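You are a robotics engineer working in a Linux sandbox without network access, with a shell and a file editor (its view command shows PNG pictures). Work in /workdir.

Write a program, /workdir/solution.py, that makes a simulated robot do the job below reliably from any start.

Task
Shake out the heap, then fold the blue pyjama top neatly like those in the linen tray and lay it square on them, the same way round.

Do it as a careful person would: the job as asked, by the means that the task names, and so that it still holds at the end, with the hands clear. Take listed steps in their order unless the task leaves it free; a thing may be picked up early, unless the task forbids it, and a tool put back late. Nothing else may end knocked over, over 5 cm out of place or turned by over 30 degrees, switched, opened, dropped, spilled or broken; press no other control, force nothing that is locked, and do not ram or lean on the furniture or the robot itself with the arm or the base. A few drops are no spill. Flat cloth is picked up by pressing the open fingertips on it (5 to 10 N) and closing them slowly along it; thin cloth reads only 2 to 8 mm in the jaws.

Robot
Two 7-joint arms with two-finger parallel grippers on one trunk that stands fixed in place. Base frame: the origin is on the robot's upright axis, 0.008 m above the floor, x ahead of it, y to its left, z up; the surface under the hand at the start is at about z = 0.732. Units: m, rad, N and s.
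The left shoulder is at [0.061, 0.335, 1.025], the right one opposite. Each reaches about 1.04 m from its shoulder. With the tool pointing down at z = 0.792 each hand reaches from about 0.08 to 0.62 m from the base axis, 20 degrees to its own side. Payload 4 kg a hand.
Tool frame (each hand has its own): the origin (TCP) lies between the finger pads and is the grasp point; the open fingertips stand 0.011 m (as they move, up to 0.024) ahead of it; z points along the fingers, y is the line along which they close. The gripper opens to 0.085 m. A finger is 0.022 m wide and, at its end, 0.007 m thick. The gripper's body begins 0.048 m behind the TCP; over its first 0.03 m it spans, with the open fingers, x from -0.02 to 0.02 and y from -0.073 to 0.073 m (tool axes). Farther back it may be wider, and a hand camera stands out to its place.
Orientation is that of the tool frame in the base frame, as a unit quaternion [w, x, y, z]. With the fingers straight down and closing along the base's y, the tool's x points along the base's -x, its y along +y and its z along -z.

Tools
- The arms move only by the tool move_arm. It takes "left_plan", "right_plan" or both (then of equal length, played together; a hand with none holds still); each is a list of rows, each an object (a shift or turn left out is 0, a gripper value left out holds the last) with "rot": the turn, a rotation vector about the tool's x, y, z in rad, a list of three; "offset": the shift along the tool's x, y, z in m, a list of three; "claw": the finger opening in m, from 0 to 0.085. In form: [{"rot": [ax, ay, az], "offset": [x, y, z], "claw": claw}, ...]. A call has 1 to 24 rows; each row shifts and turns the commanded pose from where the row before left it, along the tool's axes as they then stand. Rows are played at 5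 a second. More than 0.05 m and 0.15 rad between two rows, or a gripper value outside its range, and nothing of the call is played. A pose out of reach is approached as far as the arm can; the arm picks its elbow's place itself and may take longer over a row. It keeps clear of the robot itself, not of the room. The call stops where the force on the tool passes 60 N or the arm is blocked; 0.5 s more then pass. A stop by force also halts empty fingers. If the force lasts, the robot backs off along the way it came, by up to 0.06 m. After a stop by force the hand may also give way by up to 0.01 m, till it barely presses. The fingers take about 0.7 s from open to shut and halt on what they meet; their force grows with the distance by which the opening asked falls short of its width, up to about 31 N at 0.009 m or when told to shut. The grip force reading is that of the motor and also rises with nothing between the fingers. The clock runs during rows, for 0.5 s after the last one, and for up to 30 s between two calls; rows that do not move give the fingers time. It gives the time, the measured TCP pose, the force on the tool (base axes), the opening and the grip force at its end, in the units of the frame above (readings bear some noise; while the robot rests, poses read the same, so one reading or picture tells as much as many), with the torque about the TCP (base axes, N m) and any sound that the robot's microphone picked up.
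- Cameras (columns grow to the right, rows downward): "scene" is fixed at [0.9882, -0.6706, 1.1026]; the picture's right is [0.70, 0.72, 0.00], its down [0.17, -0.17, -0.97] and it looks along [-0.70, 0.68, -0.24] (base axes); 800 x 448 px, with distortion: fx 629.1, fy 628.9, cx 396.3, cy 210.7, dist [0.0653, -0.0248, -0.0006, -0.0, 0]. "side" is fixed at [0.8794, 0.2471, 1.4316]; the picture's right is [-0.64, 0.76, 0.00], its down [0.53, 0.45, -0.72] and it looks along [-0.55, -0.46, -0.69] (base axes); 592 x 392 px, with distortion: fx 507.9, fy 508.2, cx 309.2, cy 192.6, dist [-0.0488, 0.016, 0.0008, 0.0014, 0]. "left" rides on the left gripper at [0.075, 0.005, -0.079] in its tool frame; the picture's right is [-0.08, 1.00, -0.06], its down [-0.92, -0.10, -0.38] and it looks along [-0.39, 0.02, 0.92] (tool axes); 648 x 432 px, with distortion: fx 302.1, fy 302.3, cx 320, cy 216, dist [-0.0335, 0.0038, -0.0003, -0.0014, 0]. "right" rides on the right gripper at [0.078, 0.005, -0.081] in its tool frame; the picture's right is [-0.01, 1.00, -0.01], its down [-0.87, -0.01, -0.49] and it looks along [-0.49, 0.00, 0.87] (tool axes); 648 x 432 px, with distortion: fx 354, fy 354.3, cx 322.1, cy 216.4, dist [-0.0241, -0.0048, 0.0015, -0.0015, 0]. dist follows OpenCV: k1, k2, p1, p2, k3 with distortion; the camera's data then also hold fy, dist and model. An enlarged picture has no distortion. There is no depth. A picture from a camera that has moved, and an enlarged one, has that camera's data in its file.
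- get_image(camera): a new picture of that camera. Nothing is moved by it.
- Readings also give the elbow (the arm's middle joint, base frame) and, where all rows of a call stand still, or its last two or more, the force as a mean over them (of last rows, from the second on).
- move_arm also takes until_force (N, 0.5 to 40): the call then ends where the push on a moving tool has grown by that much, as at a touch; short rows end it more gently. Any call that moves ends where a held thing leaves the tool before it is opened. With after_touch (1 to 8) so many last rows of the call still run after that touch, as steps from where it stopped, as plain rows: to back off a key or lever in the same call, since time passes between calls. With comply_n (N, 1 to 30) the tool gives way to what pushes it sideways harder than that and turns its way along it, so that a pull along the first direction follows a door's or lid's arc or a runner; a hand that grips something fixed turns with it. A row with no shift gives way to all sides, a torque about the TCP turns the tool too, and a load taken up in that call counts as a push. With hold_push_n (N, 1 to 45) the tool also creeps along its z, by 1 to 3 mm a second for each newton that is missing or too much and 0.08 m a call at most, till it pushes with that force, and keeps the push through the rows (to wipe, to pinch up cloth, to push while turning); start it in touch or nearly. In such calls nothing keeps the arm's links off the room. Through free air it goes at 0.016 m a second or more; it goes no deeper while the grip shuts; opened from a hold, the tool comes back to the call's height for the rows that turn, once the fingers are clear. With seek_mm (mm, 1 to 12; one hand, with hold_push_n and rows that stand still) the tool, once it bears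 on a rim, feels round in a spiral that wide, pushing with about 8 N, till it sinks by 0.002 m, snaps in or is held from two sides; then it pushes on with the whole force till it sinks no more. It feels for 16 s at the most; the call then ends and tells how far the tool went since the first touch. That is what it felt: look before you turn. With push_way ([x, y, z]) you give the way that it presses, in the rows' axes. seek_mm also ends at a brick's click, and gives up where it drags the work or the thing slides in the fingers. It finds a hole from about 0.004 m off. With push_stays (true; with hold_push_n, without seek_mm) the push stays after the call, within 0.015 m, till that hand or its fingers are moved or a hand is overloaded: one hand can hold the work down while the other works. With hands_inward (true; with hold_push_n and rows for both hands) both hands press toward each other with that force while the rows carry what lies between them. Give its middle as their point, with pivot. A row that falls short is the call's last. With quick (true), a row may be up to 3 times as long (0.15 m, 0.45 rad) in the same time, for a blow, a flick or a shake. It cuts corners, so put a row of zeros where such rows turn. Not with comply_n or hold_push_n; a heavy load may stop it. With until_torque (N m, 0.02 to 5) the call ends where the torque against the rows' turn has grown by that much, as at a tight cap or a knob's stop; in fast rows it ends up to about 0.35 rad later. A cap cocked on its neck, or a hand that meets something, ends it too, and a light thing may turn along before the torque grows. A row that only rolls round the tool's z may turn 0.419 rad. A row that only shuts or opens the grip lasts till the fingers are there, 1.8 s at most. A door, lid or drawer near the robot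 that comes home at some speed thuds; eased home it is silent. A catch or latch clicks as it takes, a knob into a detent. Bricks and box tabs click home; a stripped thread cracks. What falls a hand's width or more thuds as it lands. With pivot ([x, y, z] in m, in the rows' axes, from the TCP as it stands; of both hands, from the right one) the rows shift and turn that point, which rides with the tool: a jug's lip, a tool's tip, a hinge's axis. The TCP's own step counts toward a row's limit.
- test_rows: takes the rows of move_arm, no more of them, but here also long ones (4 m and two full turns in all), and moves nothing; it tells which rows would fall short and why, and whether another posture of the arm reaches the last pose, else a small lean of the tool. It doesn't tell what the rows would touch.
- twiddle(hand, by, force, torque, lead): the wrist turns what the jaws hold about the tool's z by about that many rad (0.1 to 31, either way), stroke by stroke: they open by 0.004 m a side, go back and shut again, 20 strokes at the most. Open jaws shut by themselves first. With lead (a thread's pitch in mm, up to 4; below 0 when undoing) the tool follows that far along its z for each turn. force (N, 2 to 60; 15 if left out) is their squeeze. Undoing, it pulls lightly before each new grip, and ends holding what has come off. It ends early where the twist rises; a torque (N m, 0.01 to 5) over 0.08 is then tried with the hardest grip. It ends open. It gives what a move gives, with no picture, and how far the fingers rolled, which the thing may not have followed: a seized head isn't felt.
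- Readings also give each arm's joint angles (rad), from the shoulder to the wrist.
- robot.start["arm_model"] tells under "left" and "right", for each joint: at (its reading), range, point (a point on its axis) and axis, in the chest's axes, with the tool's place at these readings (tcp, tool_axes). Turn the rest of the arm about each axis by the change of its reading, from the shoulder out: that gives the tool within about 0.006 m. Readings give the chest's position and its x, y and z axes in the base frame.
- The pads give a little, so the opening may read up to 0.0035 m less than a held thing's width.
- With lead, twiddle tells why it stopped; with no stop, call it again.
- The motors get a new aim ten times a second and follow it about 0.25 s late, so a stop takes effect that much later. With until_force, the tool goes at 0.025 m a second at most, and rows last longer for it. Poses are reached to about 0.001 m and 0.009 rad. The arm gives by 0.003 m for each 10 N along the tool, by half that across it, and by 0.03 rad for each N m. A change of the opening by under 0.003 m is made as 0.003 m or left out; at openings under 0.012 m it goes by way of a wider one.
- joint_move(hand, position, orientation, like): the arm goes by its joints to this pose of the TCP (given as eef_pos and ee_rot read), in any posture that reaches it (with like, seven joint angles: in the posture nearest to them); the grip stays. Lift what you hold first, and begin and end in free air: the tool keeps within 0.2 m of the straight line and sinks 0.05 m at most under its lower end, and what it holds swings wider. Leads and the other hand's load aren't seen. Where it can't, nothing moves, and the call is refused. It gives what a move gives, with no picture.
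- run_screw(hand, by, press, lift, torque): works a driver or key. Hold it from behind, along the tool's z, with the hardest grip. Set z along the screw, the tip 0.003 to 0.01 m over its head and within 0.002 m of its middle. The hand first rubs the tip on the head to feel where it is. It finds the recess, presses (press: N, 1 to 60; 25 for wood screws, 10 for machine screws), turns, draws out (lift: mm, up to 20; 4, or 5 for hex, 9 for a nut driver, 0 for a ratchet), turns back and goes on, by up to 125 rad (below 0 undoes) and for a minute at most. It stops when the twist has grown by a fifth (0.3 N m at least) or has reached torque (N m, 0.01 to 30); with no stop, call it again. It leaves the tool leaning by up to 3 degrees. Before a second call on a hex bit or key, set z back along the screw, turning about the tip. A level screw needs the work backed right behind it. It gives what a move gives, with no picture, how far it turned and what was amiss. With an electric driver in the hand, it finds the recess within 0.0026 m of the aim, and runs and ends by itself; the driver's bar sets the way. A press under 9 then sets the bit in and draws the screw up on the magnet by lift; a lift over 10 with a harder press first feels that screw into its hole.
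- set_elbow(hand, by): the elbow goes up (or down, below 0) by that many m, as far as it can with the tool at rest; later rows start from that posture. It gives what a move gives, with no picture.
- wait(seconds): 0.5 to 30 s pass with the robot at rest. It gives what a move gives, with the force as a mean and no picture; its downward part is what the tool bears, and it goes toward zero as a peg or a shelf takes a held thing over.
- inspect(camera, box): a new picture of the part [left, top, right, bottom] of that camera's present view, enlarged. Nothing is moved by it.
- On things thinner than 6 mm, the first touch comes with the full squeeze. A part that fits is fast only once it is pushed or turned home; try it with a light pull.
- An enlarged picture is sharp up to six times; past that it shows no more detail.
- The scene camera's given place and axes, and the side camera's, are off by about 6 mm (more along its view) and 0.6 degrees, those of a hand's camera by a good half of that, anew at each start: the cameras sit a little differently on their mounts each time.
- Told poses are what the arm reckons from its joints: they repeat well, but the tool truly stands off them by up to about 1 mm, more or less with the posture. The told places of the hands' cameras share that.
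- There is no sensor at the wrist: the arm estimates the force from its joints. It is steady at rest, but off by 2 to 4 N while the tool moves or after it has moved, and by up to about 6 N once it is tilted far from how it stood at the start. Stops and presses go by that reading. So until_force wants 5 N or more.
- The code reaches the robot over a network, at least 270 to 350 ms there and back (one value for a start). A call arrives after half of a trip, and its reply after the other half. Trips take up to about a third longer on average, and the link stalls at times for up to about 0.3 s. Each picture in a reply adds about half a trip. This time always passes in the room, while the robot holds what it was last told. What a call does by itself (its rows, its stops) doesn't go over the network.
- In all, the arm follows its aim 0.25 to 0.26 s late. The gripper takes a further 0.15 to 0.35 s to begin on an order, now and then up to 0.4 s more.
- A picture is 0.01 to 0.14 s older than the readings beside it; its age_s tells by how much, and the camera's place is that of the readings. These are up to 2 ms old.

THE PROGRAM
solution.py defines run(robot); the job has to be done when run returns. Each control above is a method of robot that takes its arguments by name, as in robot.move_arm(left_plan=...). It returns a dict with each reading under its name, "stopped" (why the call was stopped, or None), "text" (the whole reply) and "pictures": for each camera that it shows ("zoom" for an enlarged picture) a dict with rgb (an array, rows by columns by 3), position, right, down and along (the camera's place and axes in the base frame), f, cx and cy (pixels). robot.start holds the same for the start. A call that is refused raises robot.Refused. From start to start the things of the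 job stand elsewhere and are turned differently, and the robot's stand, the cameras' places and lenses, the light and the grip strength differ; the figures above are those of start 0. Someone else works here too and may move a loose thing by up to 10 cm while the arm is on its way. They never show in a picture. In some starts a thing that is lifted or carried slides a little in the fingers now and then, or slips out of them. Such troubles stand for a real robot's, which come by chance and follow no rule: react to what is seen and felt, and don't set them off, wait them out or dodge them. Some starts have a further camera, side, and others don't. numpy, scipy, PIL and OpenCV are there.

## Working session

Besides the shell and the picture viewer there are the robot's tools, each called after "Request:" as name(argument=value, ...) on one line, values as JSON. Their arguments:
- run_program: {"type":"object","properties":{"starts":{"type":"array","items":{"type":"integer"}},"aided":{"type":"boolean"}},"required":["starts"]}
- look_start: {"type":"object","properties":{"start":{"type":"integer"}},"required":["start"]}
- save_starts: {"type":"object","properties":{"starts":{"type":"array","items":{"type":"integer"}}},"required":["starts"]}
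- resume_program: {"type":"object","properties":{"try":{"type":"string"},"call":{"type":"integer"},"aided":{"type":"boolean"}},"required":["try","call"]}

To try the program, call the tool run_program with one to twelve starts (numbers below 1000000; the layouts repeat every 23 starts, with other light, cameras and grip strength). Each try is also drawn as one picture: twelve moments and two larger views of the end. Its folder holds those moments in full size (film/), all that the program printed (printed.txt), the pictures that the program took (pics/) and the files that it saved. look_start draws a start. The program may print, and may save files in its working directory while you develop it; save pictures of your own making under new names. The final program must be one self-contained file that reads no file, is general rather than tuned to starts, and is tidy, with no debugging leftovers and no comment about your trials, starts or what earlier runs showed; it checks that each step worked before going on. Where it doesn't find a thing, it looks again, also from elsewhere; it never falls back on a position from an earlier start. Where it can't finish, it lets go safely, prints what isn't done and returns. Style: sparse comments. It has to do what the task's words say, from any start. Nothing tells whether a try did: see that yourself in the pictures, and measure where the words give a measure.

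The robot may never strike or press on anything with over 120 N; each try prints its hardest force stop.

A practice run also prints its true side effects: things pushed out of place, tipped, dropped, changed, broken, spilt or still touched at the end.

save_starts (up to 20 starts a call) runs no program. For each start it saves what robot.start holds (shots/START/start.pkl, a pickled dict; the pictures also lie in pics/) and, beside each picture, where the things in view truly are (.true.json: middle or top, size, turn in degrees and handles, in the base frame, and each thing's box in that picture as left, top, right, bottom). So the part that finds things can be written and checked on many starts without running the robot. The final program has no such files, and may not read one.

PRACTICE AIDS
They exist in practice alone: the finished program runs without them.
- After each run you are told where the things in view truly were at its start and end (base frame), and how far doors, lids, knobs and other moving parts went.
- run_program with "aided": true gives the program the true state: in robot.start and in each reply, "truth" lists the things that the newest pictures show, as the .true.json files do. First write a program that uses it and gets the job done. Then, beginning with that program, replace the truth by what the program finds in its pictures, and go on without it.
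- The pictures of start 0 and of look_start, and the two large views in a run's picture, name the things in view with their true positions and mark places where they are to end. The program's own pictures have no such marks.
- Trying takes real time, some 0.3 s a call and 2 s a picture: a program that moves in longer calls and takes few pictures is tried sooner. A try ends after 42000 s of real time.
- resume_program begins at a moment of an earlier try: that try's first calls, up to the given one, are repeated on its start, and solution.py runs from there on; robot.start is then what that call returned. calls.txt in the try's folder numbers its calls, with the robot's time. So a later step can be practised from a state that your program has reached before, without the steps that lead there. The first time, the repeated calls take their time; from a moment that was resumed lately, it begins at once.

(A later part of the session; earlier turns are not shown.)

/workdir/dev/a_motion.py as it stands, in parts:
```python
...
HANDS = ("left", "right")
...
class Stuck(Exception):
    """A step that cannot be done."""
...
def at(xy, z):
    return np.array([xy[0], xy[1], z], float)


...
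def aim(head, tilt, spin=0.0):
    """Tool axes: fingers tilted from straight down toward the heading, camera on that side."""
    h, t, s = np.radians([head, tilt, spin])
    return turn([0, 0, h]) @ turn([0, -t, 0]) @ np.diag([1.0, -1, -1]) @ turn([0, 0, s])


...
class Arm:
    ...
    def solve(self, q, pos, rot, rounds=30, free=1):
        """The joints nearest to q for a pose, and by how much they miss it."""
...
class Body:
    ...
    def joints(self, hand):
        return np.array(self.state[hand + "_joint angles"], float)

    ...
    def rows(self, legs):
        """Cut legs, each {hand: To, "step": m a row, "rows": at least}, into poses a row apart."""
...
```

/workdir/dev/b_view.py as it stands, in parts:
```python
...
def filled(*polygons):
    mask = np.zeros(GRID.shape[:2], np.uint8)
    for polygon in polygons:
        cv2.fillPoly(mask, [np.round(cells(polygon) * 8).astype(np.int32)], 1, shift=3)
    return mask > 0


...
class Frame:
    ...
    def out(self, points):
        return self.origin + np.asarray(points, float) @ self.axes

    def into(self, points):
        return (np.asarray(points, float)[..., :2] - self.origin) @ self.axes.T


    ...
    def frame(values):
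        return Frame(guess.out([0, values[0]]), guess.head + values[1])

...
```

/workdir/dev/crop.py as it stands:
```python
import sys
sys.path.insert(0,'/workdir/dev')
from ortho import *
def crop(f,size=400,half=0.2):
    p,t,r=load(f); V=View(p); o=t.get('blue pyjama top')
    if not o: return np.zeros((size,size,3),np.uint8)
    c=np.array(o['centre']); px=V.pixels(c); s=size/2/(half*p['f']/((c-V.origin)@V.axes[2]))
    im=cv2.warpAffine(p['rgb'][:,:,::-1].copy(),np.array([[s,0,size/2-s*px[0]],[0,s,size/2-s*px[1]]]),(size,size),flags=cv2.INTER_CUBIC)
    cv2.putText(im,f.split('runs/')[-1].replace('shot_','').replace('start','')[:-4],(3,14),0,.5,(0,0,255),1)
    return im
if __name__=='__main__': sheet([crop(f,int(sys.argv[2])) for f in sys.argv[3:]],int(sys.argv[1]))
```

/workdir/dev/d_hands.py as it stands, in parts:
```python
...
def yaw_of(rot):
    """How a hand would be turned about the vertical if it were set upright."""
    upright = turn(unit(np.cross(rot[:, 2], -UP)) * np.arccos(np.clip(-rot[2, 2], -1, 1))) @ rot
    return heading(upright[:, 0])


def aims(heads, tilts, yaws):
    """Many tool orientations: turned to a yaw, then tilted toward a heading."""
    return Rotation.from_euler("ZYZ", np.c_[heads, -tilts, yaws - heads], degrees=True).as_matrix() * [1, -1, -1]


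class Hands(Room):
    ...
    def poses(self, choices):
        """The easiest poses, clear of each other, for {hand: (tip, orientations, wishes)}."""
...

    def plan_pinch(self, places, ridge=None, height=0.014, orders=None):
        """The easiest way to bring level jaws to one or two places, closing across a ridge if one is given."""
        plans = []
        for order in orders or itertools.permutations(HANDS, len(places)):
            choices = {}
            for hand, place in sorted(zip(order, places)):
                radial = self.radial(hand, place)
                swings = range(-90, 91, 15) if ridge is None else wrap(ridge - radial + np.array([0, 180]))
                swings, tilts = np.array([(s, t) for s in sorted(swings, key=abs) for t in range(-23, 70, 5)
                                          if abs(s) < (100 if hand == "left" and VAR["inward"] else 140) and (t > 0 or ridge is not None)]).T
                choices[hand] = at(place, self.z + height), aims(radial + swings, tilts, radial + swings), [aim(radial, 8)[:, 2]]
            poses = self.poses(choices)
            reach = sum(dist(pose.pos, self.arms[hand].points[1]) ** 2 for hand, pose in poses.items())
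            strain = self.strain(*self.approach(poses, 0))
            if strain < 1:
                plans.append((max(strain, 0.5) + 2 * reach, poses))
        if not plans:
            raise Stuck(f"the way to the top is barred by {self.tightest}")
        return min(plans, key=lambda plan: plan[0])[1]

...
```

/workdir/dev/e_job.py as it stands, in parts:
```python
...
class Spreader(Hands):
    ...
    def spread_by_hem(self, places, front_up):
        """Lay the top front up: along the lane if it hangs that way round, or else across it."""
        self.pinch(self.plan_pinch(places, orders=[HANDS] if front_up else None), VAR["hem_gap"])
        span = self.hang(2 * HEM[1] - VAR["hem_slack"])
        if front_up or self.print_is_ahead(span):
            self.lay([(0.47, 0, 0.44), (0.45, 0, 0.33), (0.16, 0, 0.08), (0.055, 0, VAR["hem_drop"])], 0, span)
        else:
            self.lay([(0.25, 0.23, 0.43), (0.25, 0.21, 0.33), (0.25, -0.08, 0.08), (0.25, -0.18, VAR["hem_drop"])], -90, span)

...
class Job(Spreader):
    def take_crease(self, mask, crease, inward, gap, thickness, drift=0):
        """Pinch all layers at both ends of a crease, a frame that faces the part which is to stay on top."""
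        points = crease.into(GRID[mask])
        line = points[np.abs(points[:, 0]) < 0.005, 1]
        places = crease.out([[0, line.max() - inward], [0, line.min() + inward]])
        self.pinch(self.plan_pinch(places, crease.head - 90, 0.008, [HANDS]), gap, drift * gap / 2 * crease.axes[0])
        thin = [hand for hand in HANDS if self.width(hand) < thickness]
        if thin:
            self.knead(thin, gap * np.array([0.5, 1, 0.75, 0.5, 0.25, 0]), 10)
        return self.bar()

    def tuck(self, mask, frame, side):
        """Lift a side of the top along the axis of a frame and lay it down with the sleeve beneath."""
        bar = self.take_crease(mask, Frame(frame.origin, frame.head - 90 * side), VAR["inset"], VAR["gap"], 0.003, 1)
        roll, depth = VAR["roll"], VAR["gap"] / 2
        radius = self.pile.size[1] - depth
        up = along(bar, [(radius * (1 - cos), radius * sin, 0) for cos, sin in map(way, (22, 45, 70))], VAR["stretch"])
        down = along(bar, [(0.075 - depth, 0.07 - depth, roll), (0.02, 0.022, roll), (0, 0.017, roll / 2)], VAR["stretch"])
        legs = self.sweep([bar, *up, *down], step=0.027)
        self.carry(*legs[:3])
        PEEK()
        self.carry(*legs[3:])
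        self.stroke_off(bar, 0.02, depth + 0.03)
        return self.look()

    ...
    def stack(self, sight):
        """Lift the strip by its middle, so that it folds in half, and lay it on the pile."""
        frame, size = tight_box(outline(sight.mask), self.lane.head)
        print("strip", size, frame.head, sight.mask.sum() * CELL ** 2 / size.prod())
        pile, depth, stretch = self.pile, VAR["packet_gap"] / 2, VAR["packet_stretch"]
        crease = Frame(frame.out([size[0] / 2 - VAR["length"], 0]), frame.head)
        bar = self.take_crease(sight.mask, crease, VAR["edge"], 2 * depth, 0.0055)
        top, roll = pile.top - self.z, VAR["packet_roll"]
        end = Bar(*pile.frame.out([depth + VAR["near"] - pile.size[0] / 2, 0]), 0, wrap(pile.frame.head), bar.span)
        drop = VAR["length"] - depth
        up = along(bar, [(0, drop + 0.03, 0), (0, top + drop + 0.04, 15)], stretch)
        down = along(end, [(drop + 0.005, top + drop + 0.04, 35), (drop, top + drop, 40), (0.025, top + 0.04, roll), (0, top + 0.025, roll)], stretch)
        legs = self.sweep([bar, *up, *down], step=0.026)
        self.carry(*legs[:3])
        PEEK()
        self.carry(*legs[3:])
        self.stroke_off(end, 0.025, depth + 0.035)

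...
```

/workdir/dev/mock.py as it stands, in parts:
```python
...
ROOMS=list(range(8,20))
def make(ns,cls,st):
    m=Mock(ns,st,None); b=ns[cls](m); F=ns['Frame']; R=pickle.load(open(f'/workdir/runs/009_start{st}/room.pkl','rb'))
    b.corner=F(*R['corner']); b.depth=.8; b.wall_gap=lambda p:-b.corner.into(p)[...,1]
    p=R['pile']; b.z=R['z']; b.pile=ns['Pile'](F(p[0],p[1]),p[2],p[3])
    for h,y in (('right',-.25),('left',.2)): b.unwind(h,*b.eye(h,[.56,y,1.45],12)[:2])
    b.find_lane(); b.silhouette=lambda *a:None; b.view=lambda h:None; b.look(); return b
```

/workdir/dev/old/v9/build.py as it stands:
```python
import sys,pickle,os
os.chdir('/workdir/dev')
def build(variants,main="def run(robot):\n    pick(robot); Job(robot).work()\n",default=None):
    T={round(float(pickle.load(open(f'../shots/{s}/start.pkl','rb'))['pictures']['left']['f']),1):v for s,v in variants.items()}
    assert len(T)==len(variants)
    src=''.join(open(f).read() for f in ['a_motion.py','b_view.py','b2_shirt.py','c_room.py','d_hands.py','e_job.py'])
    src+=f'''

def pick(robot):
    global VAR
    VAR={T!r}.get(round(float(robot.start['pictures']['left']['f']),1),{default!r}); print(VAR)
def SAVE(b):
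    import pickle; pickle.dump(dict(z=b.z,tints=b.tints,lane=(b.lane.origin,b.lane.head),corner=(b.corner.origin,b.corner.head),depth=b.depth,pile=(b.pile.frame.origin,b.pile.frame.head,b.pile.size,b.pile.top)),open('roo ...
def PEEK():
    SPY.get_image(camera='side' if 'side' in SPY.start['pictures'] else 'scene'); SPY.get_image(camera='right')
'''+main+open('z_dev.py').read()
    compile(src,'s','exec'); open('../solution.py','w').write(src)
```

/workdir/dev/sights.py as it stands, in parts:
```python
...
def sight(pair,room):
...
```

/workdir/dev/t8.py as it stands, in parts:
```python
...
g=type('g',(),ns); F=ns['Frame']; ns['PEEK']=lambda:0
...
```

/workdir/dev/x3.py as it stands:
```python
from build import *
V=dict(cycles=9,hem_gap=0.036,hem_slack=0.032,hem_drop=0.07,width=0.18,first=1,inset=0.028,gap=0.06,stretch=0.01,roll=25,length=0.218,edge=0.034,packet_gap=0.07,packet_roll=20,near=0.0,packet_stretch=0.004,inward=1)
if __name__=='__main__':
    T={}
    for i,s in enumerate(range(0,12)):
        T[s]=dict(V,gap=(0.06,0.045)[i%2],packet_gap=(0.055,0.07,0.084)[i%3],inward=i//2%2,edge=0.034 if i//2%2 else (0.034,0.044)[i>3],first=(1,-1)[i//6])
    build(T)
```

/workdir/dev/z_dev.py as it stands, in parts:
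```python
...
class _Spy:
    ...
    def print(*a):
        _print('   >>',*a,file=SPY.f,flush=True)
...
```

View /workdir/start0/pics/000_side.png

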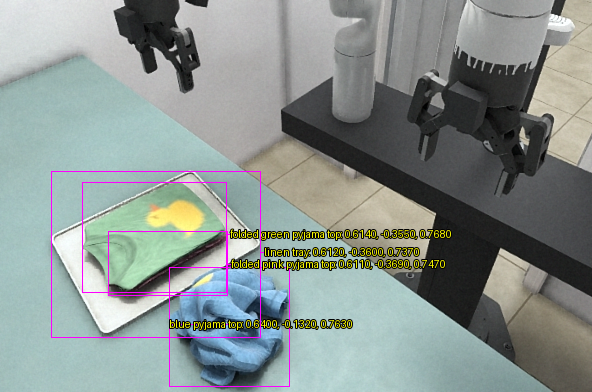

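```bash
cd /workdir/dev && time python3 t8.py t v 2>&1 | cut -c1-220; python3 - <<'E'
from mock import *
ns={}; exec(compile(''.join(open(f).read() for f in ['a_motion.py','b_view.py','b2_shirt.py','c_room.py','d_hands.py','e_job.py']),'sol','exec'),ns)
for st in ROOMS:
    b=make(ns,'Job',st); print(st,b.lane.origin.round(3),round(b.lane.head,1),b.lane.out([.235,0]).round(3),b.corner.into(b.lane.origin).round(3),b.lane.into(b.pile.frame.origin).round(3),round(b.pile.frame.head))
E
```

```text
   BARRED the other arm 1
tuck 1 8 a move is barred by the other arm [('withdraw', 219)] [ 0.12  1.07 -0.03  0.85 -0.2   0.92 -0.  ] [ 1.07  1.08 -0.08  0.84  0.46  1.33  1.88]
tuck 1  8 l  89, 17,  0 r -90, 17,  0 |l  89, 24,  2 r -90, 19, -5 |l  91, 17, 11 r -88, 17, 11
tuck-1  8 l -89,-11,  0 r -89,-22,  0 |l -89,-11,  0 r -89,-33, 10 |l -91,-11, 12 r -92,-22, 11
tuck 1  9 l  89, 22,  0 r  89, 21,  0 |l  89, 23,  7 r  89, 24, -1 |l  92, 22, 11 r  92, 21, 11
tuck-1  9 l -89,-11,  0 r -89,-22,  0 |l -89,-12,  0 r -89,-32, 10 |l -91,-11, 12 r -92,-22, 11
tuck 1 10 the way to the top is barred by the right arm's reach [('tuck', 1041), ('take_crease', 1033)] [ 0.57 -0.1  -0.07  1.28  0.34  1.47 -0.59] [ 0.6   0.1  -0.19  1.07  0.36  1.61 -0.7 ]
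tuck 1 10 
tuck-1 10 l -89,-16,  0 r -89,-22,  0 |l -89,-16,  0 r -89,-34,  7 |l -91,-16, 11 r -92,-22, 11
   BARRED the other arm 1
tuck 1 11 a move is barred by the other arm [('withdraw', 219)] [ 0.12  1.07 -0.03  0.84 -0.2   0.92 -0.01] [ 1.1   1.12 -0.06  0.76  0.48  1.41  1.87]
tuck 1 11 l  89, 17,  0 r -90, 17,  0 |l  89, 24,  2 r -90, 19, -5 |l  91, 17, 11 r -88, 19, 14
tuck-1 11 l -89,-11,  0 r -89,-22,  0 |l -89,-11,  0 r -89,-33, 10 |l -91,-11, 12 r -92,-22, 11
tuck 1 12 l  89, 17,  0 r  89, 16,  0 |l  89, 24,  2 r  89, 20,  0 |l  91, 17, 11 r  91, 16, 11
tuck-1 12 l -89,-11,  0 r -89,-22,  0 |l -89,-11,  0 r -89,-33,  9 |l -91,-11, 12 r -92,-22, 11
tuck 1 13 l  89, 12,  0 r  89,  6,  0 |l  89, 19,  3 r  89,  9, -1 |l  91, 12, 12 r  90,  6, 12
tuck-1 13 l -89,-21,  0 r -89,-27,  0 |l -89,-21,  0 r -89,-33,  7 |l -92,-21, 11 r -92,-27, 11
tuck 1 14 l  89, 27,  0 r  89, 21,  0 |l  89, 27,  0 r  89, 23, -7 |l  92, 27, 11 r  92, 21, 11
tuck-1 14 l -89,-16,  0 r -89,-26,  0 |l -89,-17,  0 r -89,-37, 12 |l -91,-16, 11 r -92,-26, 11
tuck 1 15 l  89, 12,  0 r  89, 11,  0 |l  89, 19,  3 r  90, 11,  0 |l  91, 12, 12 r  91, 11, 12
tuck-1 15 l -89,-16,  0 r -89,-22,  0 |l -90,-16,  0 r -89,-33,  7 |l -91,-16, 11 r -92,-22, 11
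tuck 1 16 l  89, 17,  0 r  89, 16,  0 |l  89, 24,  2 r  89, 14, -3 |l  91, 17, 11 r  91, 16, 11
tuck-1 16 l -89,-16,  0 r -89,-27,  0 |l -89,-17,  0 r -89,-38,  9 |l -91,-16, 11 r -92,-26, 12
tuck 1 17 l  89, 22,  0 r  89, 21,  0 |l  89, 23,  7 r  89, 24, -1 |l  92, 22, 11 r  92, 21, 11
tuck-1 17 l -89,-11,  0 r -89,-22,  0 |l -89,-12,  0 r -89,-32, 10 |l -91,-11, 12 r -92,-22, 11
tuck 1 18 l  89, 17,  0 r  89, 16,  0 |l  89, 24,  2 r  89, 19, -5 |l  91, 17, 11 r  91, 16, 11
tuck-1 18 l -89,-11,  0 r -89,-17,  0 |l -89,-12,  0 r -89,-24, 15 |l -91,-11, 12 r -91,-17, 11
tuck 1 19 l  89, 17,  0 r  89, 11,  0 |l  89, 18,  7 r  89, 11,  0 |l  91, 17, 11 r  91, 11, 12
tuck-1 19 l -89,-16,  0 r -89,-22,  0 |l -89,-17,  0 r -89,-33,  8 |l -91,-16, 11 r -92,-22, 11
8 [0.406 0.072] -3.5 [0.641 0.057] [-0.    -0.389] [ 0.183 -0.443] -10
9 [0.419 0.08 ] -6.2 [0.653 0.054] [ 0.    -0.381] [ 0.221 -0.548] 23
10 [0.384 0.045] 4.0 [0.619 0.061] [ 0.    -0.457] [ 0.277 -0.474] 6
11 [0.405 0.072] -3.5 [0.64  0.058] [-0.    -0.376] [ 0.203 -0.492] 15
12 [0.395 0.067] -2.0 [0.63  0.059] [-0.    -0.397] [ 0.247 -0.532] -26
13 [0.388 0.081] 5.8 [0.621 0.105] [-0.    -0.471] [ 0.269 -0.467] -14
14 [0.439 0.11 ] -5.0 [0.673 0.09 ] [ 0.    -0.391] [ 0.227 -0.468] -26
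15 [0.387 0.056] 3.2 [0.622 0.069] [ 0.    -0.426] [ 0.223 -0.433] -1
16 [0.408 0.082] 0.8 [0.643 0.085] [-0.    -0.412] [ 0.251 -0.431] -2
17 [0.416 0.079] -6.0 [0.649 0.055] [ 0.    -0.396] [ 0.282 -0.535] -6
18 [0.393 0.073] -3.5 [0.628 0.058] [-0.    -0.383] [ 0.266 -0.497] -22
19 [0.39  0.058] 0.5 [0.625 0.06 ] [ 0.    -0.409] [ 0.264 -0.513] -14
real	0m7.441s
user	0m7.171s
sys	0m0.412s
```

```bash
cd /workdir/dev && cat > t11.py <<'E'
import sys; sys.argv=['t','x']
exec(open('t8.py').read().split("which=")[0])
for st in (10,8):
    b=make(ns,'Job',st); lane=b.lane; fr=F(lane.out([.235,0]),lane.head); m=g.filled(fr.out(g.PATTERN))
    S=b.strain
    def s2(*l):
        r=S(*l); 
        if len(l)==2 and r>=0:
          q=b.joints('right')
          for pose in b.rows(l)[1:]:
            q,miss=b.arms['right'].solve(q,*pose['right'][:2],8); print(q,round(miss,4),pose['right'].pos,g.yaw_of(pose['right'].rot))
          raise g.Stuck()
        return r
    b.strain=s2
    try: b.tuck(m,F(fr.out([0,.09]),fr.head),1)
    except Exception as e: print(e)
E
python3 t11.py
```

```text
[ 0.69  0.15 -0.2   1.19  0.44  1.55 -1.24] 0.0 [ 0.44 -0.07  1.24] -22.639686965250416
[ 0.78  0.23 -0.18  1.24  0.47  1.51 -1.73] 0.0 [ 0.44 -0.04  1.19] -45.163982652902696
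[ 0.85  0.33 -0.14  1.26  0.45  1.48 -2.19] 0.0 [ 0.44 -0.01  1.13] -67.49761192072371
[ 0.9   0.43 -0.09  1.27  0.39  1.42 -2.6 ] 0.0 [0.43 0.02 1.08] -89.59764166555205
[ 0.94  0.53 -0.03  1.27  0.31  1.35 -2.98] 0.0008 [0.43 0.05 1.02] -111.45685078251526
[ 1.17  0.62  0.38  1.29  0.    1.22 -3.05] 0.143 [0.43 0.08 0.97] -133.102690309884
[ 1.42  0.83  0.93  1.33 -0.53  1.2  -3.05] 0.1974 [0.42 0.11 0.91] -154.5915392109218
[ 1.55  1.13  1.36  1.37 -1.07  1.34 -3.05] 0.2926 [0.42 0.14 0.86] -176.00000000000003
[ 1.57  1.28  1.55  1.38 -1.26  1.47 -3.05] 0.2057 [0.42 0.14 0.84] -176.00000000000003
[ 1.57  1.37  1.63  1.39 -1.37  1.52 -3.05] 0.1767 [0.43 0.14 0.82] -176.00000000000003
[ 1.56  1.43  1.66  1.4  -1.44  1.54 -3.05] 0.1648 [0.43 0.14 0.8 ] -176.00000000000003
[ 1.56  1.48  1.67  1.41 -1.49  1.54 -3.05] 0.1599 [0.43 0.14 0.78] -176.00000000000003

[ 0.64  0.14 -0.24  1.26  0.37  1.41 -0.47] 0.0001 [ 0.45 -0.05  1.22] 22.48122555923448
[ 0.63  0.18 -0.28  1.38  0.38  1.27 -0.18] 0.0001 [ 0.45 -0.02  1.17] 44.876159553248094
[ 0.63  0.25 -0.33  1.46  0.41  1.15  0.11] 0.0001 [0.44 0.01 1.11] 67.14434627201335
[ 0.64  0.35 -0.39  1.5   0.47  1.07  0.39] 0.0001 [0.44 0.04 1.06] 89.26166638495708
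[ 0.65  0.47 -0.44  1.5   0.56  1.02  0.66] 0.0001 [0.44 0.07 1.  ] 111.2266880843827
[ 0.68  0.61 -0.49  1.47  0.66  1.    0.93] 0.0001 [0.44 0.1  0.95] 133.06001647301514
[ 0.71  0.76 -0.53  1.41  0.76  1.02  1.21] 0.0 [0.44 0.13 0.89] 154.80061712153656
[ 0.76  0.91 -0.56  1.31  0.87  1.05  1.5 ] 0.0 [0.44 0.16 0.84] 176.5
[ 0.76  0.94 -0.55  1.32  0.89  1.02  1.49] 0.0004 [0.45 0.16 0.82] 176.5
[ 0.76  0.97 -0.54  1.32  0.91  0.98  1.48] 0.0004 [0.45 0.16 0.8 ] 176.5
[ 0.76  1.   -0.52  1.32  0.92  0.95  1.46] 0.0004 [0.46 0.16 0.78] 176.5
[ 0.76  1.04 -0.51  1.32  0.94  0.93  1.45] 0.0004 [0.46 0.16 0.76] 176.5
```

```bash
cd /workdir/dev && python3 - <<'E'
import re
s=open('d_hands.py').read()
old=s[s.index("    def plan_pinch"):s.index("            poses = self.poses(choices)\n            reach")]
new='''    def plan_pinch(self, places, orders=None, yaws=None, height=0.014):
        """The easiest way to bring level jaws to one or two places, with the cameras toward yaws if these are given."""
        plans = []
        for order in orders or itertools.permutations(HANDS, len(places)):
            choices = {}
            for hand, place in sorted(zip(order, places)):
                radial = self.radial(hand, place)
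                heads = [yaws[hand]] if yaws else radial + np.array(sorted(range(-90, 91, 15), key=abs))
                heads, tilts = np.array(list(itertools.product(heads, range(-23 if yaws else 2, 70, 5)))).T
                choices[hand] = at(place, self.z + height), aims(heads, tilts, heads), [aim(radial, 8)[:, 2]]
'''
s=s.replace(old,new); open('d_hands.py','w').write(s)
s=open('e_job.py').read()
s=s.replace("def take_crease(self, mask, crease, inward,","def take_crease(self, mask, crease, yaws, inward,")
s=s.replace("self.plan_pinch(places, crease.head - 90, 0.008, [HANDS])","self.plan_pinch(places, [HANDS], dict(zip(HANDS, yaws)), 0.008)")
s=s.replace('frame.head - 90 * side), VAR["inset"]','frame.head - 90 * side), [frame.head] * 2, VAR["inset"]')
s=s.replace('self.take_crease(sight.mask, crease, VAR','self.take_crease(sight.mask, crease, frame.head + np.array([-90 if VAR["inward"] else 90, -90]), VAR')
s=s.replace("[(0.25, 0.23, 0.43), (0.25, 0.21, 0.33)","[(0.25, 0.215, 0.43), (0.25, 0.205, 0.33)")
open('e_job.py','w').write(s)
E
python3 t8.py tph 2>&1 | cut -c1-220;  python3 t8.py tp v 2>&1 | cut -c1-220 | grep -v tuck-
```

```text
   BARRED the wall 7
   BARRED the wall 1
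   BARRED the wall 7
   BARRED the wall 1
tuck 1  8 l  89, 22,  0 r  89, 16,  0 |l  89, 24,  2 r  89, 19, -5 |l  92, 22, 11 r  91, 16, 11
stack  8 l -90,-21,  0 r -90, 17,  0 |l -90,-21,  0 r -90, 17,  0 |l -92,-21, 13 r -87, 17, 14 |l -93,-21, 18 r -86, 13, 14
tuck 1  9 l  89, 22,  0 r  89, 21,  0 |l  89, 23,  7 r  89, 24, -1 |l  92, 22, 11 r  92, 21, 11
stack  9 l -90,-21,  0 r -90, 17,  0 |l -90,-21,  0 r -90, 17,  0 |l -92,-21, 13 r -87, 17, 14 |l -93,-21, 18 r -86, 18, 18
tuck 1 10 l  89,  7,  0 r  89, 11,  0 |l  89, 19,  3 r  89, 12,  0 |l  90,  7, 12 r  91, 11, 12
stack 10 l -90,-21,  0 r -90, 17,  0 |l -90,-21,  0 r -90, 17,  0 |l -92,-21, 13 r -87, 18, 14 |l -93,-21, 18 r -86, 18, 18
tuck 1 11 l  89, 22,  0 r  89, 16,  0 |l  89, 24,  2 r  89, 19, -5 |l  92, 22, 11 r  91, 16, 11
stack 11 l -90,-21,  0 r -90, 17,  0 |l -90,-21,  0 r -90, 17,  0 |l -92,-21, 13 r -87, 17, 14 |l -93,-21, 18 r -86, 18, 18
tuck 1 12 l  89, 17,  0 r  89, 16,  0 |l  89, 24,  2 r  89, 20,  0 |l  91, 17, 11 r  91, 16, 11
stack 12 l -90,-21,  0 r -90, 17,  0 |l -90,-21,  0 r -90, 17,  0 |l -92,-21, 13 r -87, 17, 14 |l -94,-21, 18 r -87, 18, 16
tuck 1 13 l  89, 12,  0 r  89,  6,  0 |l  89, 19,  3 r  89,  9, -1 |l  91, 12, 12 r  90,  6, 12
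stack 13 l -90,-21,  0 r -90, 17,  0 |l -90,-21,  0 r -90, 17,  0 |l -93,-22, 13 r -87, 17, 14 |l -93,-21, 18 r -86, 18, 18
tuck 1 14 l  89, 27,  0 r  89, 21,  0 |l  89, 27,  0 r  89, 23, -7 |l  92, 27, 11 r  92, 21, 11
stack 14 l -90,-16,  0 r -90, 22,  0 |l -90,-16,  0 r -90, 22,  0 |l -92,-16, 14 r -86, 22, 13 |l -93,-17, 17 r -86, 19, 15
tuck 1 15 l  89, 12,  0 r  89, 11,  0 |l  89, 19,  3 r  90, 11,  0 |l  91, 12, 12 r  91, 11, 12
stack 15 l -90,-21,  0 r -90, 17,  0 |l -90,-21,  0 r -90, 17,  0 |l -93,-22, 13 r -87, 17, 14 |l -93,-21, 18 r -86, 17, 18
tuck 1 16 l  89, 17,  0 r  89, 16,  0 |l  89, 24,  2 r  89, 14, -3 |l  91, 17, 11 r  91, 16, 11
stack 16 l -90,-21,  0 r -90, 17,  0 |l -90,-21,  0 r -90, 17,  0 |l -92,-21, 13 r -87, 17, 14 |l -93,-21, 18 r -86, 17, 18
tuck 1 17 l  89, 22,  0 r  89, 21,  0 |l  89, 23,  7 r  89, 24, -1 |l  92, 22, 11 r  92, 21, 11
stack 17 l -90,-16,  0 r -90, 22,  0 |l -90,-16,  0 r -90, 22,  0 |l -92,-16, 14 r -86, 22, 13 |l -92,-16, 19 r -85, 23, 17
tuck 1 18 l  89, 17,  0 r  89, 16,  0 |l  89, 24,  2 r  89, 19, -5 |l  91, 17, 11 r  91, 16, 11
stack 18 l -90,-21,  0 r -90, 17,  0 |l -90,-21,  0 r -90, 17,  0 |l -92,-21, 13 r -87, 17, 14 |l -94,-22, 18 r -87, 16, 18
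tuck 1 19 l  89, 17,  0 r  89, 11,  0 |l  89, 18,  7 r  89, 11,  0 |l  91, 17, 11 r  91, 11, 12
stack 19 l -90,-21,  0 r -90, 17,  0 |l -90,-21,  0 r -90, 17,  0 |l -93,-22, 13 r -87, 17, 14 |l -94,-21, 18 r -87, 17, 19
```

```bash
cd /workdir/dev && python3 x3.py && wc ../solution.py
```

```text
 1152  6807 60186 ../solution.py
```

Request:
run_program(starts=[0,1,2,3,4,5,6,7,8,9,10,11], aided=true)

```text
start 0: the program ran to its end; ended at 366 s after 134 calls; force stops 0; side effects: none; picture: runs/014_start0/film.png
truly, at the start (base frame, m): blue pyjama top middle [0.64, -0.132, 0.763], its own corners (two of the hem, then the upper outer ends) [[0.722, -0.093, 0.733], [0.621, -0.112, 0.733], [0.549, -0.107, 0.733], [0.67, -0.189, 0.733]], the middle of its top edge [0.547, -0.151, 0.738], 19% lying open; folded green pyjama top middle [0.614, -0.355, 0.768], turned -100.0 degrees; folded pink pyjama top middle [0.611, -0.369, 0.747], turned -102.0 degrees; linen tray middle [0.612, -0.36, 0.737], turned -101.0 degrees
truly, at the end (base frame, m): blue pyjama top middle [0.614, -0.356, 0.792], its own corners (two of the hem, then the upper outer ends) [[0.7, -0.265, 0.78], [0.676, -0.442, 0.788], [0.674, -0.402, 0.79], [0.664, -0.318, 0.791]], the middle of its top edge [0.714, -0.375, 0.78], 29% lying open
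real 2993

start 1: the program ran to its end; ended at 487 s after 172 calls; force stops 0; side effects: none; picture: runs/014_start1/film.png
truly, at the start (base frame, m): blue pyjama top middle [0.591, -0.058, 0.773], its own corners (two of the hem, then the upper outer ends) [[0.508, -0.096, 0.744], [0.53, -0.057, 0.744], [0.557, 0.04, 0.748], [0.648, -0.113, 0.745]], the middle of its top edge [0.619, 0.013, 0.759], 22% lying open; folded green pyjama top middle [0.601, -0.392, 0.779], turned -112.0 degrees; folded pink pyjama top middle [0.596, -0.396, 0.758], turned -115.0 degrees; linen tray middle [0.598, -0.396, 0.748], turned -114.0 degrees
truly, at the end (base frame, m): blue pyjama top middle [0.6, -0.384, 0.805], its own corners (two of the hem, then the upper outer ends) [[0.688, -0.369, 0.805], [0.662, -0.468, 0.799], [0.647, -0.39, 0.809], [0.642, -0.37, 0.811]], the middle of its top edge [0.7, -0.427, 0.791], 28% lying open
real 3770

start 2: the program ran to its end; ended at 351 s after 110 calls; force stops 0; side effects: none; picture: runs/014_start2/film.png
truly, at the start (base frame, m): blue pyjama top middle [0.649, -0.071, 0.767], its own corners (two of the hem, then the upper outer ends) [[0.652, -0.124, 0.738], [0.636, -0.078, 0.739], [0.651, 0.036, 0.74], [0.734, -0.121, 0.738]], the middle of its top edge [0.613, -0.029, 0.769], 20% lying open; folded green pyjama top middle [0.619, -0.458, 0.773], turned -101.0 degrees; folded pink pyjama top middle [0.616, -0.472, 0.752], turned -103.0 degrees; wash tub middle [0.774, 0.263, 0.782], turned -102.0 degrees; linen tray middle [0.617, -0.463, 0.742], turned -102.0 degrees
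truly, at the end (base frame, m): blue pyjama top middle [0.522, 0.035, 0.745], its own corners (two of the hem, then the upper outer ends) [[0.699, 0.171, 0.754], [0.709, -0.107, 0.741], [0.455, -0.19, 0.747], [0.437, 0.269, 0.753]], the middle of its top edge [0.522, 0.047, 0.744], 65% lying open; folded green pyjama top middle [0.619, -0.458, 0.773], turned -101.0 degrees; folded pink pyjama top middle [0.616, -0.472, 0.752], turned -103.0 degrees; linen tray middle [0.617, -0.463, 0.742], turned -102.0 degrees
^^^^
  File "solution.py", line 1113, in run
    pick(robot); Job(robot).work()
                 ~~~~~~~~~~~~~~~^^
  File "solution.py", line 1088, in work
    sight = self.tuck_sides(*self.flatten())
                             ~~~~~~~~~~~~^^
  File "solution.py", line 1009, in flatten
    raise Stuck("the top could not be spread out flat")
<run_path>.Stuck: the top could not be spread out flat

real 3623

start 3: the program ran to its end; ended at 346 s after 124 calls; force stops 0; side effects: none; picture: runs/014_start3/film.png
truly, at the start (base frame, m): blue pyjama top middle [0.63, -0.088, 0.774], its own corners (two of the hem, then the upper outer ends) [[0.634, -0.141, 0.744], [0.621, -0.09, 0.744], [0.647, 0.022, 0.75], [0.704, -0.124, 0.743]], the middle of its top edge [0.595, -0.059, 0.788], 19% lying open; folded green pyjama top middle [0.635, -0.352, 0.778], turned -94.0 degrees; folded pink pyjama top middle [0.633, -0.362, 0.757], turned -97.0 degrees; linen tray middle [0.633, -0.357, 0.748], turned -96.0 degrees
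truly, at the end (base frame, m): blue pyjama top middle [0.631, -0.344, 0.805], its own corners (two of the hem, then the upper outer ends) [[0.744, -0.277, 0.797], [0.72, -0.412, 0.797], [0.676, -0.35, 0.8], [0.673, -0.326, 0.798]], the middle of its top edge [0.739, -0.354, 0.792], 28% lying open
real 2597

start 4: the program ran to its end; ended at 373 s after 132 calls; force stops 0; side effects: none; picture: runs/014_start4/film.png
truly, at the start (base frame, m): blue pyjama top middle [0.589, -0.024, 0.767], its own corners (two of the hem, then the upper outer ends) [[0.644, 0.014, 0.74], [0.575, -0.023, 0.74], [0.522, -0.119, 0.74], [0.468, -0.039, 0.745]], the middle of its top edge [0.604, -0.049, 0.784], 21% lying open; folded green pyjama top middle [0.608, -0.401, 0.775], turned -88.0 degrees; folded pink pyjama top middle [0.609, -0.408, 0.754], turned -90.0 degrees
truly, at the end (base frame, m): blue pyjama top middle [0.593, -0.403, 0.8], its own corners (two of the hem, then the upper outer ends) [[0.71, -0.319, 0.816], [0.72, -0.472, 0.809], [0.593, -0.51, 0.773], [0.637, -0.387, 0.79]], the middle of its top edge [0.673, -0.424, 0.808], 31% lying open
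real 2978

start 5: the program ran to its end; ended at 332 s after 123 calls; force stops 0; side effects: none; picture: runs/014_start5/film.png
truly, at the start (base frame, m): blue pyjama top middle [0.625, -0.078, 0.774], its own corners (two of the hem, then the upper outer ends) [[0.719, -0.053, 0.751], [0.628, -0.063, 0.751], [0.476, -0.03, 0.75], [0.7, -0.138, 0.75]], the middle of its top edge [0.53, -0.063, 0.755], 25% lying open; folded green pyjama top middle [0.676, -0.424, 0.785], turned -65.0 degrees; folded pink pyjama top middle [0.679, -0.433, 0.764], turned -68.0 degrees; linen tray middle [0.677, -0.429, 0.755], turned -67.0 degrees; wash tub middle [0.771, 0.28, 0.794], turned -72.0 degrees
truly, at the end (base frame, m): blue pyjama top middle [0.677, -0.436, 0.814], its own corners (two of the hem, then the upper outer ends) [[0.673, -0.334, 0.813], [0.795, -0.474, 0.794], [0.729, -0.427, 0.81], [0.718, -0.411, 0.814]], the middle of its top edge [0.759, -0.414, 0.797], 25% lying open
real 2685

start 6: the program ran to its end; ended at 437 s after 152 calls; force stops 0; side effects: none; picture: runs/014_start6/film.png
truly, at the start (base frame, m): blue pyjama top middle [0.644, -0.067, 0.757], its own corners (two of the hem, then the upper outer ends) [[0.588, -0.1, 0.732], [0.65, -0.102, 0.732], [0.727, -0.142, 0.741], [0.62, -0.011, 0.732]], the middle of its top edge [0.748, -0.123, 0.736], 19% lying open; folded green pyjama top middle [0.664, -0.447, 0.767], turned -93.0 degrees; wash tub middle [0.786, 0.307, 0.776], turned -88.0 degrees; folded pink pyjama top middle [0.662, -0.458, 0.746], turned -96.0 degrees; linen tray middle [0.663, -0.452, 0.736], turned -94.0 degrees
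truly, at the end (base frame, m): blue pyjama top middle [0.656, -0.442, 0.796], its own corners (two of the hem, then the upper outer ends) [[0.708, -0.338, 0.807], [0.699, -0.551, 0.789], [0.706, -0.482, 0.804], [0.73, -0.445, 0.788]], the middle of its top edge [0.742, -0.472, 0.783], 27% lying open
real 3607

start 7: the program ran to its end; ended at 339 s after 123 calls; force stops 0; side effects: none; picture: runs/014_start7/film.png
truly, at the start (base frame, m): blue pyjama top middle [0.603, -0.003, 0.78], its own corners (two of the hem, then the upper outer ends) [[0.588, 0.056, 0.749], [0.609, 0.018, 0.75], [0.638, -0.035, 0.749], [0.489, -0.003, 0.749]], the middle of its top edge [0.64, -0.055, 0.767], 20% lying open; folded green pyjama top middle [0.645, -0.318, 0.784], turned -78.0 degrees; folded pink pyjama top middle [0.648, -0.322, 0.763], turned -80.0 degrees; linen tray middle [0.645, -0.323, 0.754], turned -79.0 degrees
truly, at the end (base frame, m): blue pyjama top middle [0.63, -0.318, 0.812], its own corners (two of the hem, then the upper outer ends) [[0.627, -0.223, 0.829], [0.707, -0.406, 0.798], [0.685, -0.298, 0.806], [0.65, -0.306, 0.821]], the middle of its top edge [0.723, -0.296, 0.796], 25% lying open
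real 2655

start 8: the program ran to its end; ended at 379 s after 141 calls; force stops 0; side effects: none; picture: runs/014_start8/film.png
truly, at the start (base frame, m): blue pyjama top middle [0.607, -0.061, 0.758], its own corners (two of the hem, then the upper outer ends) [[0.616, 0.003, 0.732], [0.6, -0.072, 0.756], [0.555, 0.029, 0.732], [0.681, -0.171, 0.732]], the middle of its top edge [0.513, -0.033, 0.732], 21% lying open; folded green pyjama top middle [0.563, -0.381, 0.767], turned -101.0 degrees; folded pink pyjama top middle [0.559, -0.395, 0.746], turned -103.0 degrees; linen tray middle [0.561, -0.385, 0.736], turned -102.0 degrees; wash tub middle [0.806, 0.237, 0.776], turned -106.0 degrees
truly, at the end (base frame, m): blue pyjama top middle [0.563, -0.383, 0.791], its own corners (two of the hem, then the upper outer ends) [[0.649, -0.311, 0.779], [0.635, -0.446, 0.786], [0.606, -0.425, 0.787], [0.644, -0.362, 0.782]], the middle of its top edge [0.665, -0.443, 0.779], 31% lying open
real 2972

start 9: the program ran to its end; ended at 353 s after 130 calls; force stops 0; side effects: none; picture: runs/014_start9/film.png
truly, at the start (base frame, m): blue pyjama top middle [0.631, -0.132, 0.771], its own corners (two of the hem, then the upper outer ends) [[0.7, -0.181, 0.74], [0.673, -0.129, 0.739], [0.619, -0.02, 0.739], [0.614, -0.217, 0.739]], the middle of its top edge [0.621, -0.182, 0.74], 22% lying open; folded green pyjama top middle [0.584, -0.491, 0.774], turned -68.0 degrees; folded pink pyjama top middle [0.585, -0.503, 0.753], turned -71.0 degrees; linen tray middle [0.584, -0.496, 0.743], turned -69.0 degrees
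truly, at the end (base frame, m): blue pyjama top middle [0.581, -0.482, 0.8], its own corners (two of the hem, then the upper outer ends) [[0.595, -0.361, 0.766], [0.657, -0.566, 0.784], [0.622, -0.475, 0.793], [0.62, -0.457, 0.801]], the middle of its top edge [0.685, -0.457, 0.786], 30% lying open
real 2755

start 10: the program ran to its end; ended at 481 s after 164 calls; force stops 0; side effects: none; picture: runs/014_start10/film.png
truly, at the start (base frame, m): blue pyjama top middle [0.609, -0.024, 0.777], its own corners (two of the hem, then the upper outer ends) [[0.57, -0.015, 0.748], [0.643, -0.002, 0.748], [0.679, -0.015, 0.751], [0.59, 0.066, 0.748]], the middle of its top edge [0.692, -0.022, 0.765], 20% lying open
truly, at the end (base frame, m): blue pyjama top middle [0.689, -0.413, 0.81], its own corners (two of the hem, then the upper outer ends) [[0.794, -0.325, 0.804], [0.777, -0.434, 0.811], [0.739, -0.472, 0.808], [0.722, -0.4, 0.803]], the middle of its top edge [0.785, -0.405, 0.804], 27% lying open
real 3924

start 11: the program ran to its end; ended at 271 s after 97 calls; force stops 0; side effects: none; picture: runs/014_start11/film.png
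truly, at the start (base frame, m): blue pyjama top middle [0.636, -0.103, 0.768], its own corners (two of the hem, then the upper outer ends) [[0.636, -0.046, 0.736], [0.65, -0.088, 0.736], [0.647, -0.184, 0.736], [0.546, -0.061, 0.736]], the middle of its top edge [0.663, -0.158, 0.752], 20% lying open; wash tub middle [0.85, 0.208, 0.78], turned -100.0 degrees; folded green pyjama top middle [0.575, -0.434, 0.771], turned -76.0 degrees; folded pink pyjama top middle [0.577, -0.439, 0.75], turned -79.0 degrees
truly, at the end (base frame, m): blue pyjama top middle [0.639, 0.072, 0.742], its own corners (two of the hem, then the upper outer ends) [[0.421, 0.176, 0.738], [0.425, 0.045, 0.739], [0.746, 0.064, 0.736], [0.749, 0.066, 0.752]], the middle of its top edge [0.83, 0.035, 0.737], 54% lying open; wash tub middle [1.009, 0.209, 0.78], turned -93.0 degrees
py", line 134, in call
    reply = getattr(self.robot, name)(**arguments)
  File "solution.py", line 1128, in f
    r=getattr(s.r,name)(**kw); s.n+=1; s.note(r)
           ~~~~~~~~~~~~^^
Refused: it found no way there; nothing moved

real 2478
```

```bash
cd /workdir/dev && fs=""; for s in 0 1 3 4 5 6 7 8 9 10; do fs="$fs $(ls ../runs/014_start$s/shot_*_right.pkl | tail -1)"; done; python3 crop.py 4 400 $fs
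```

```text
(no output)
```

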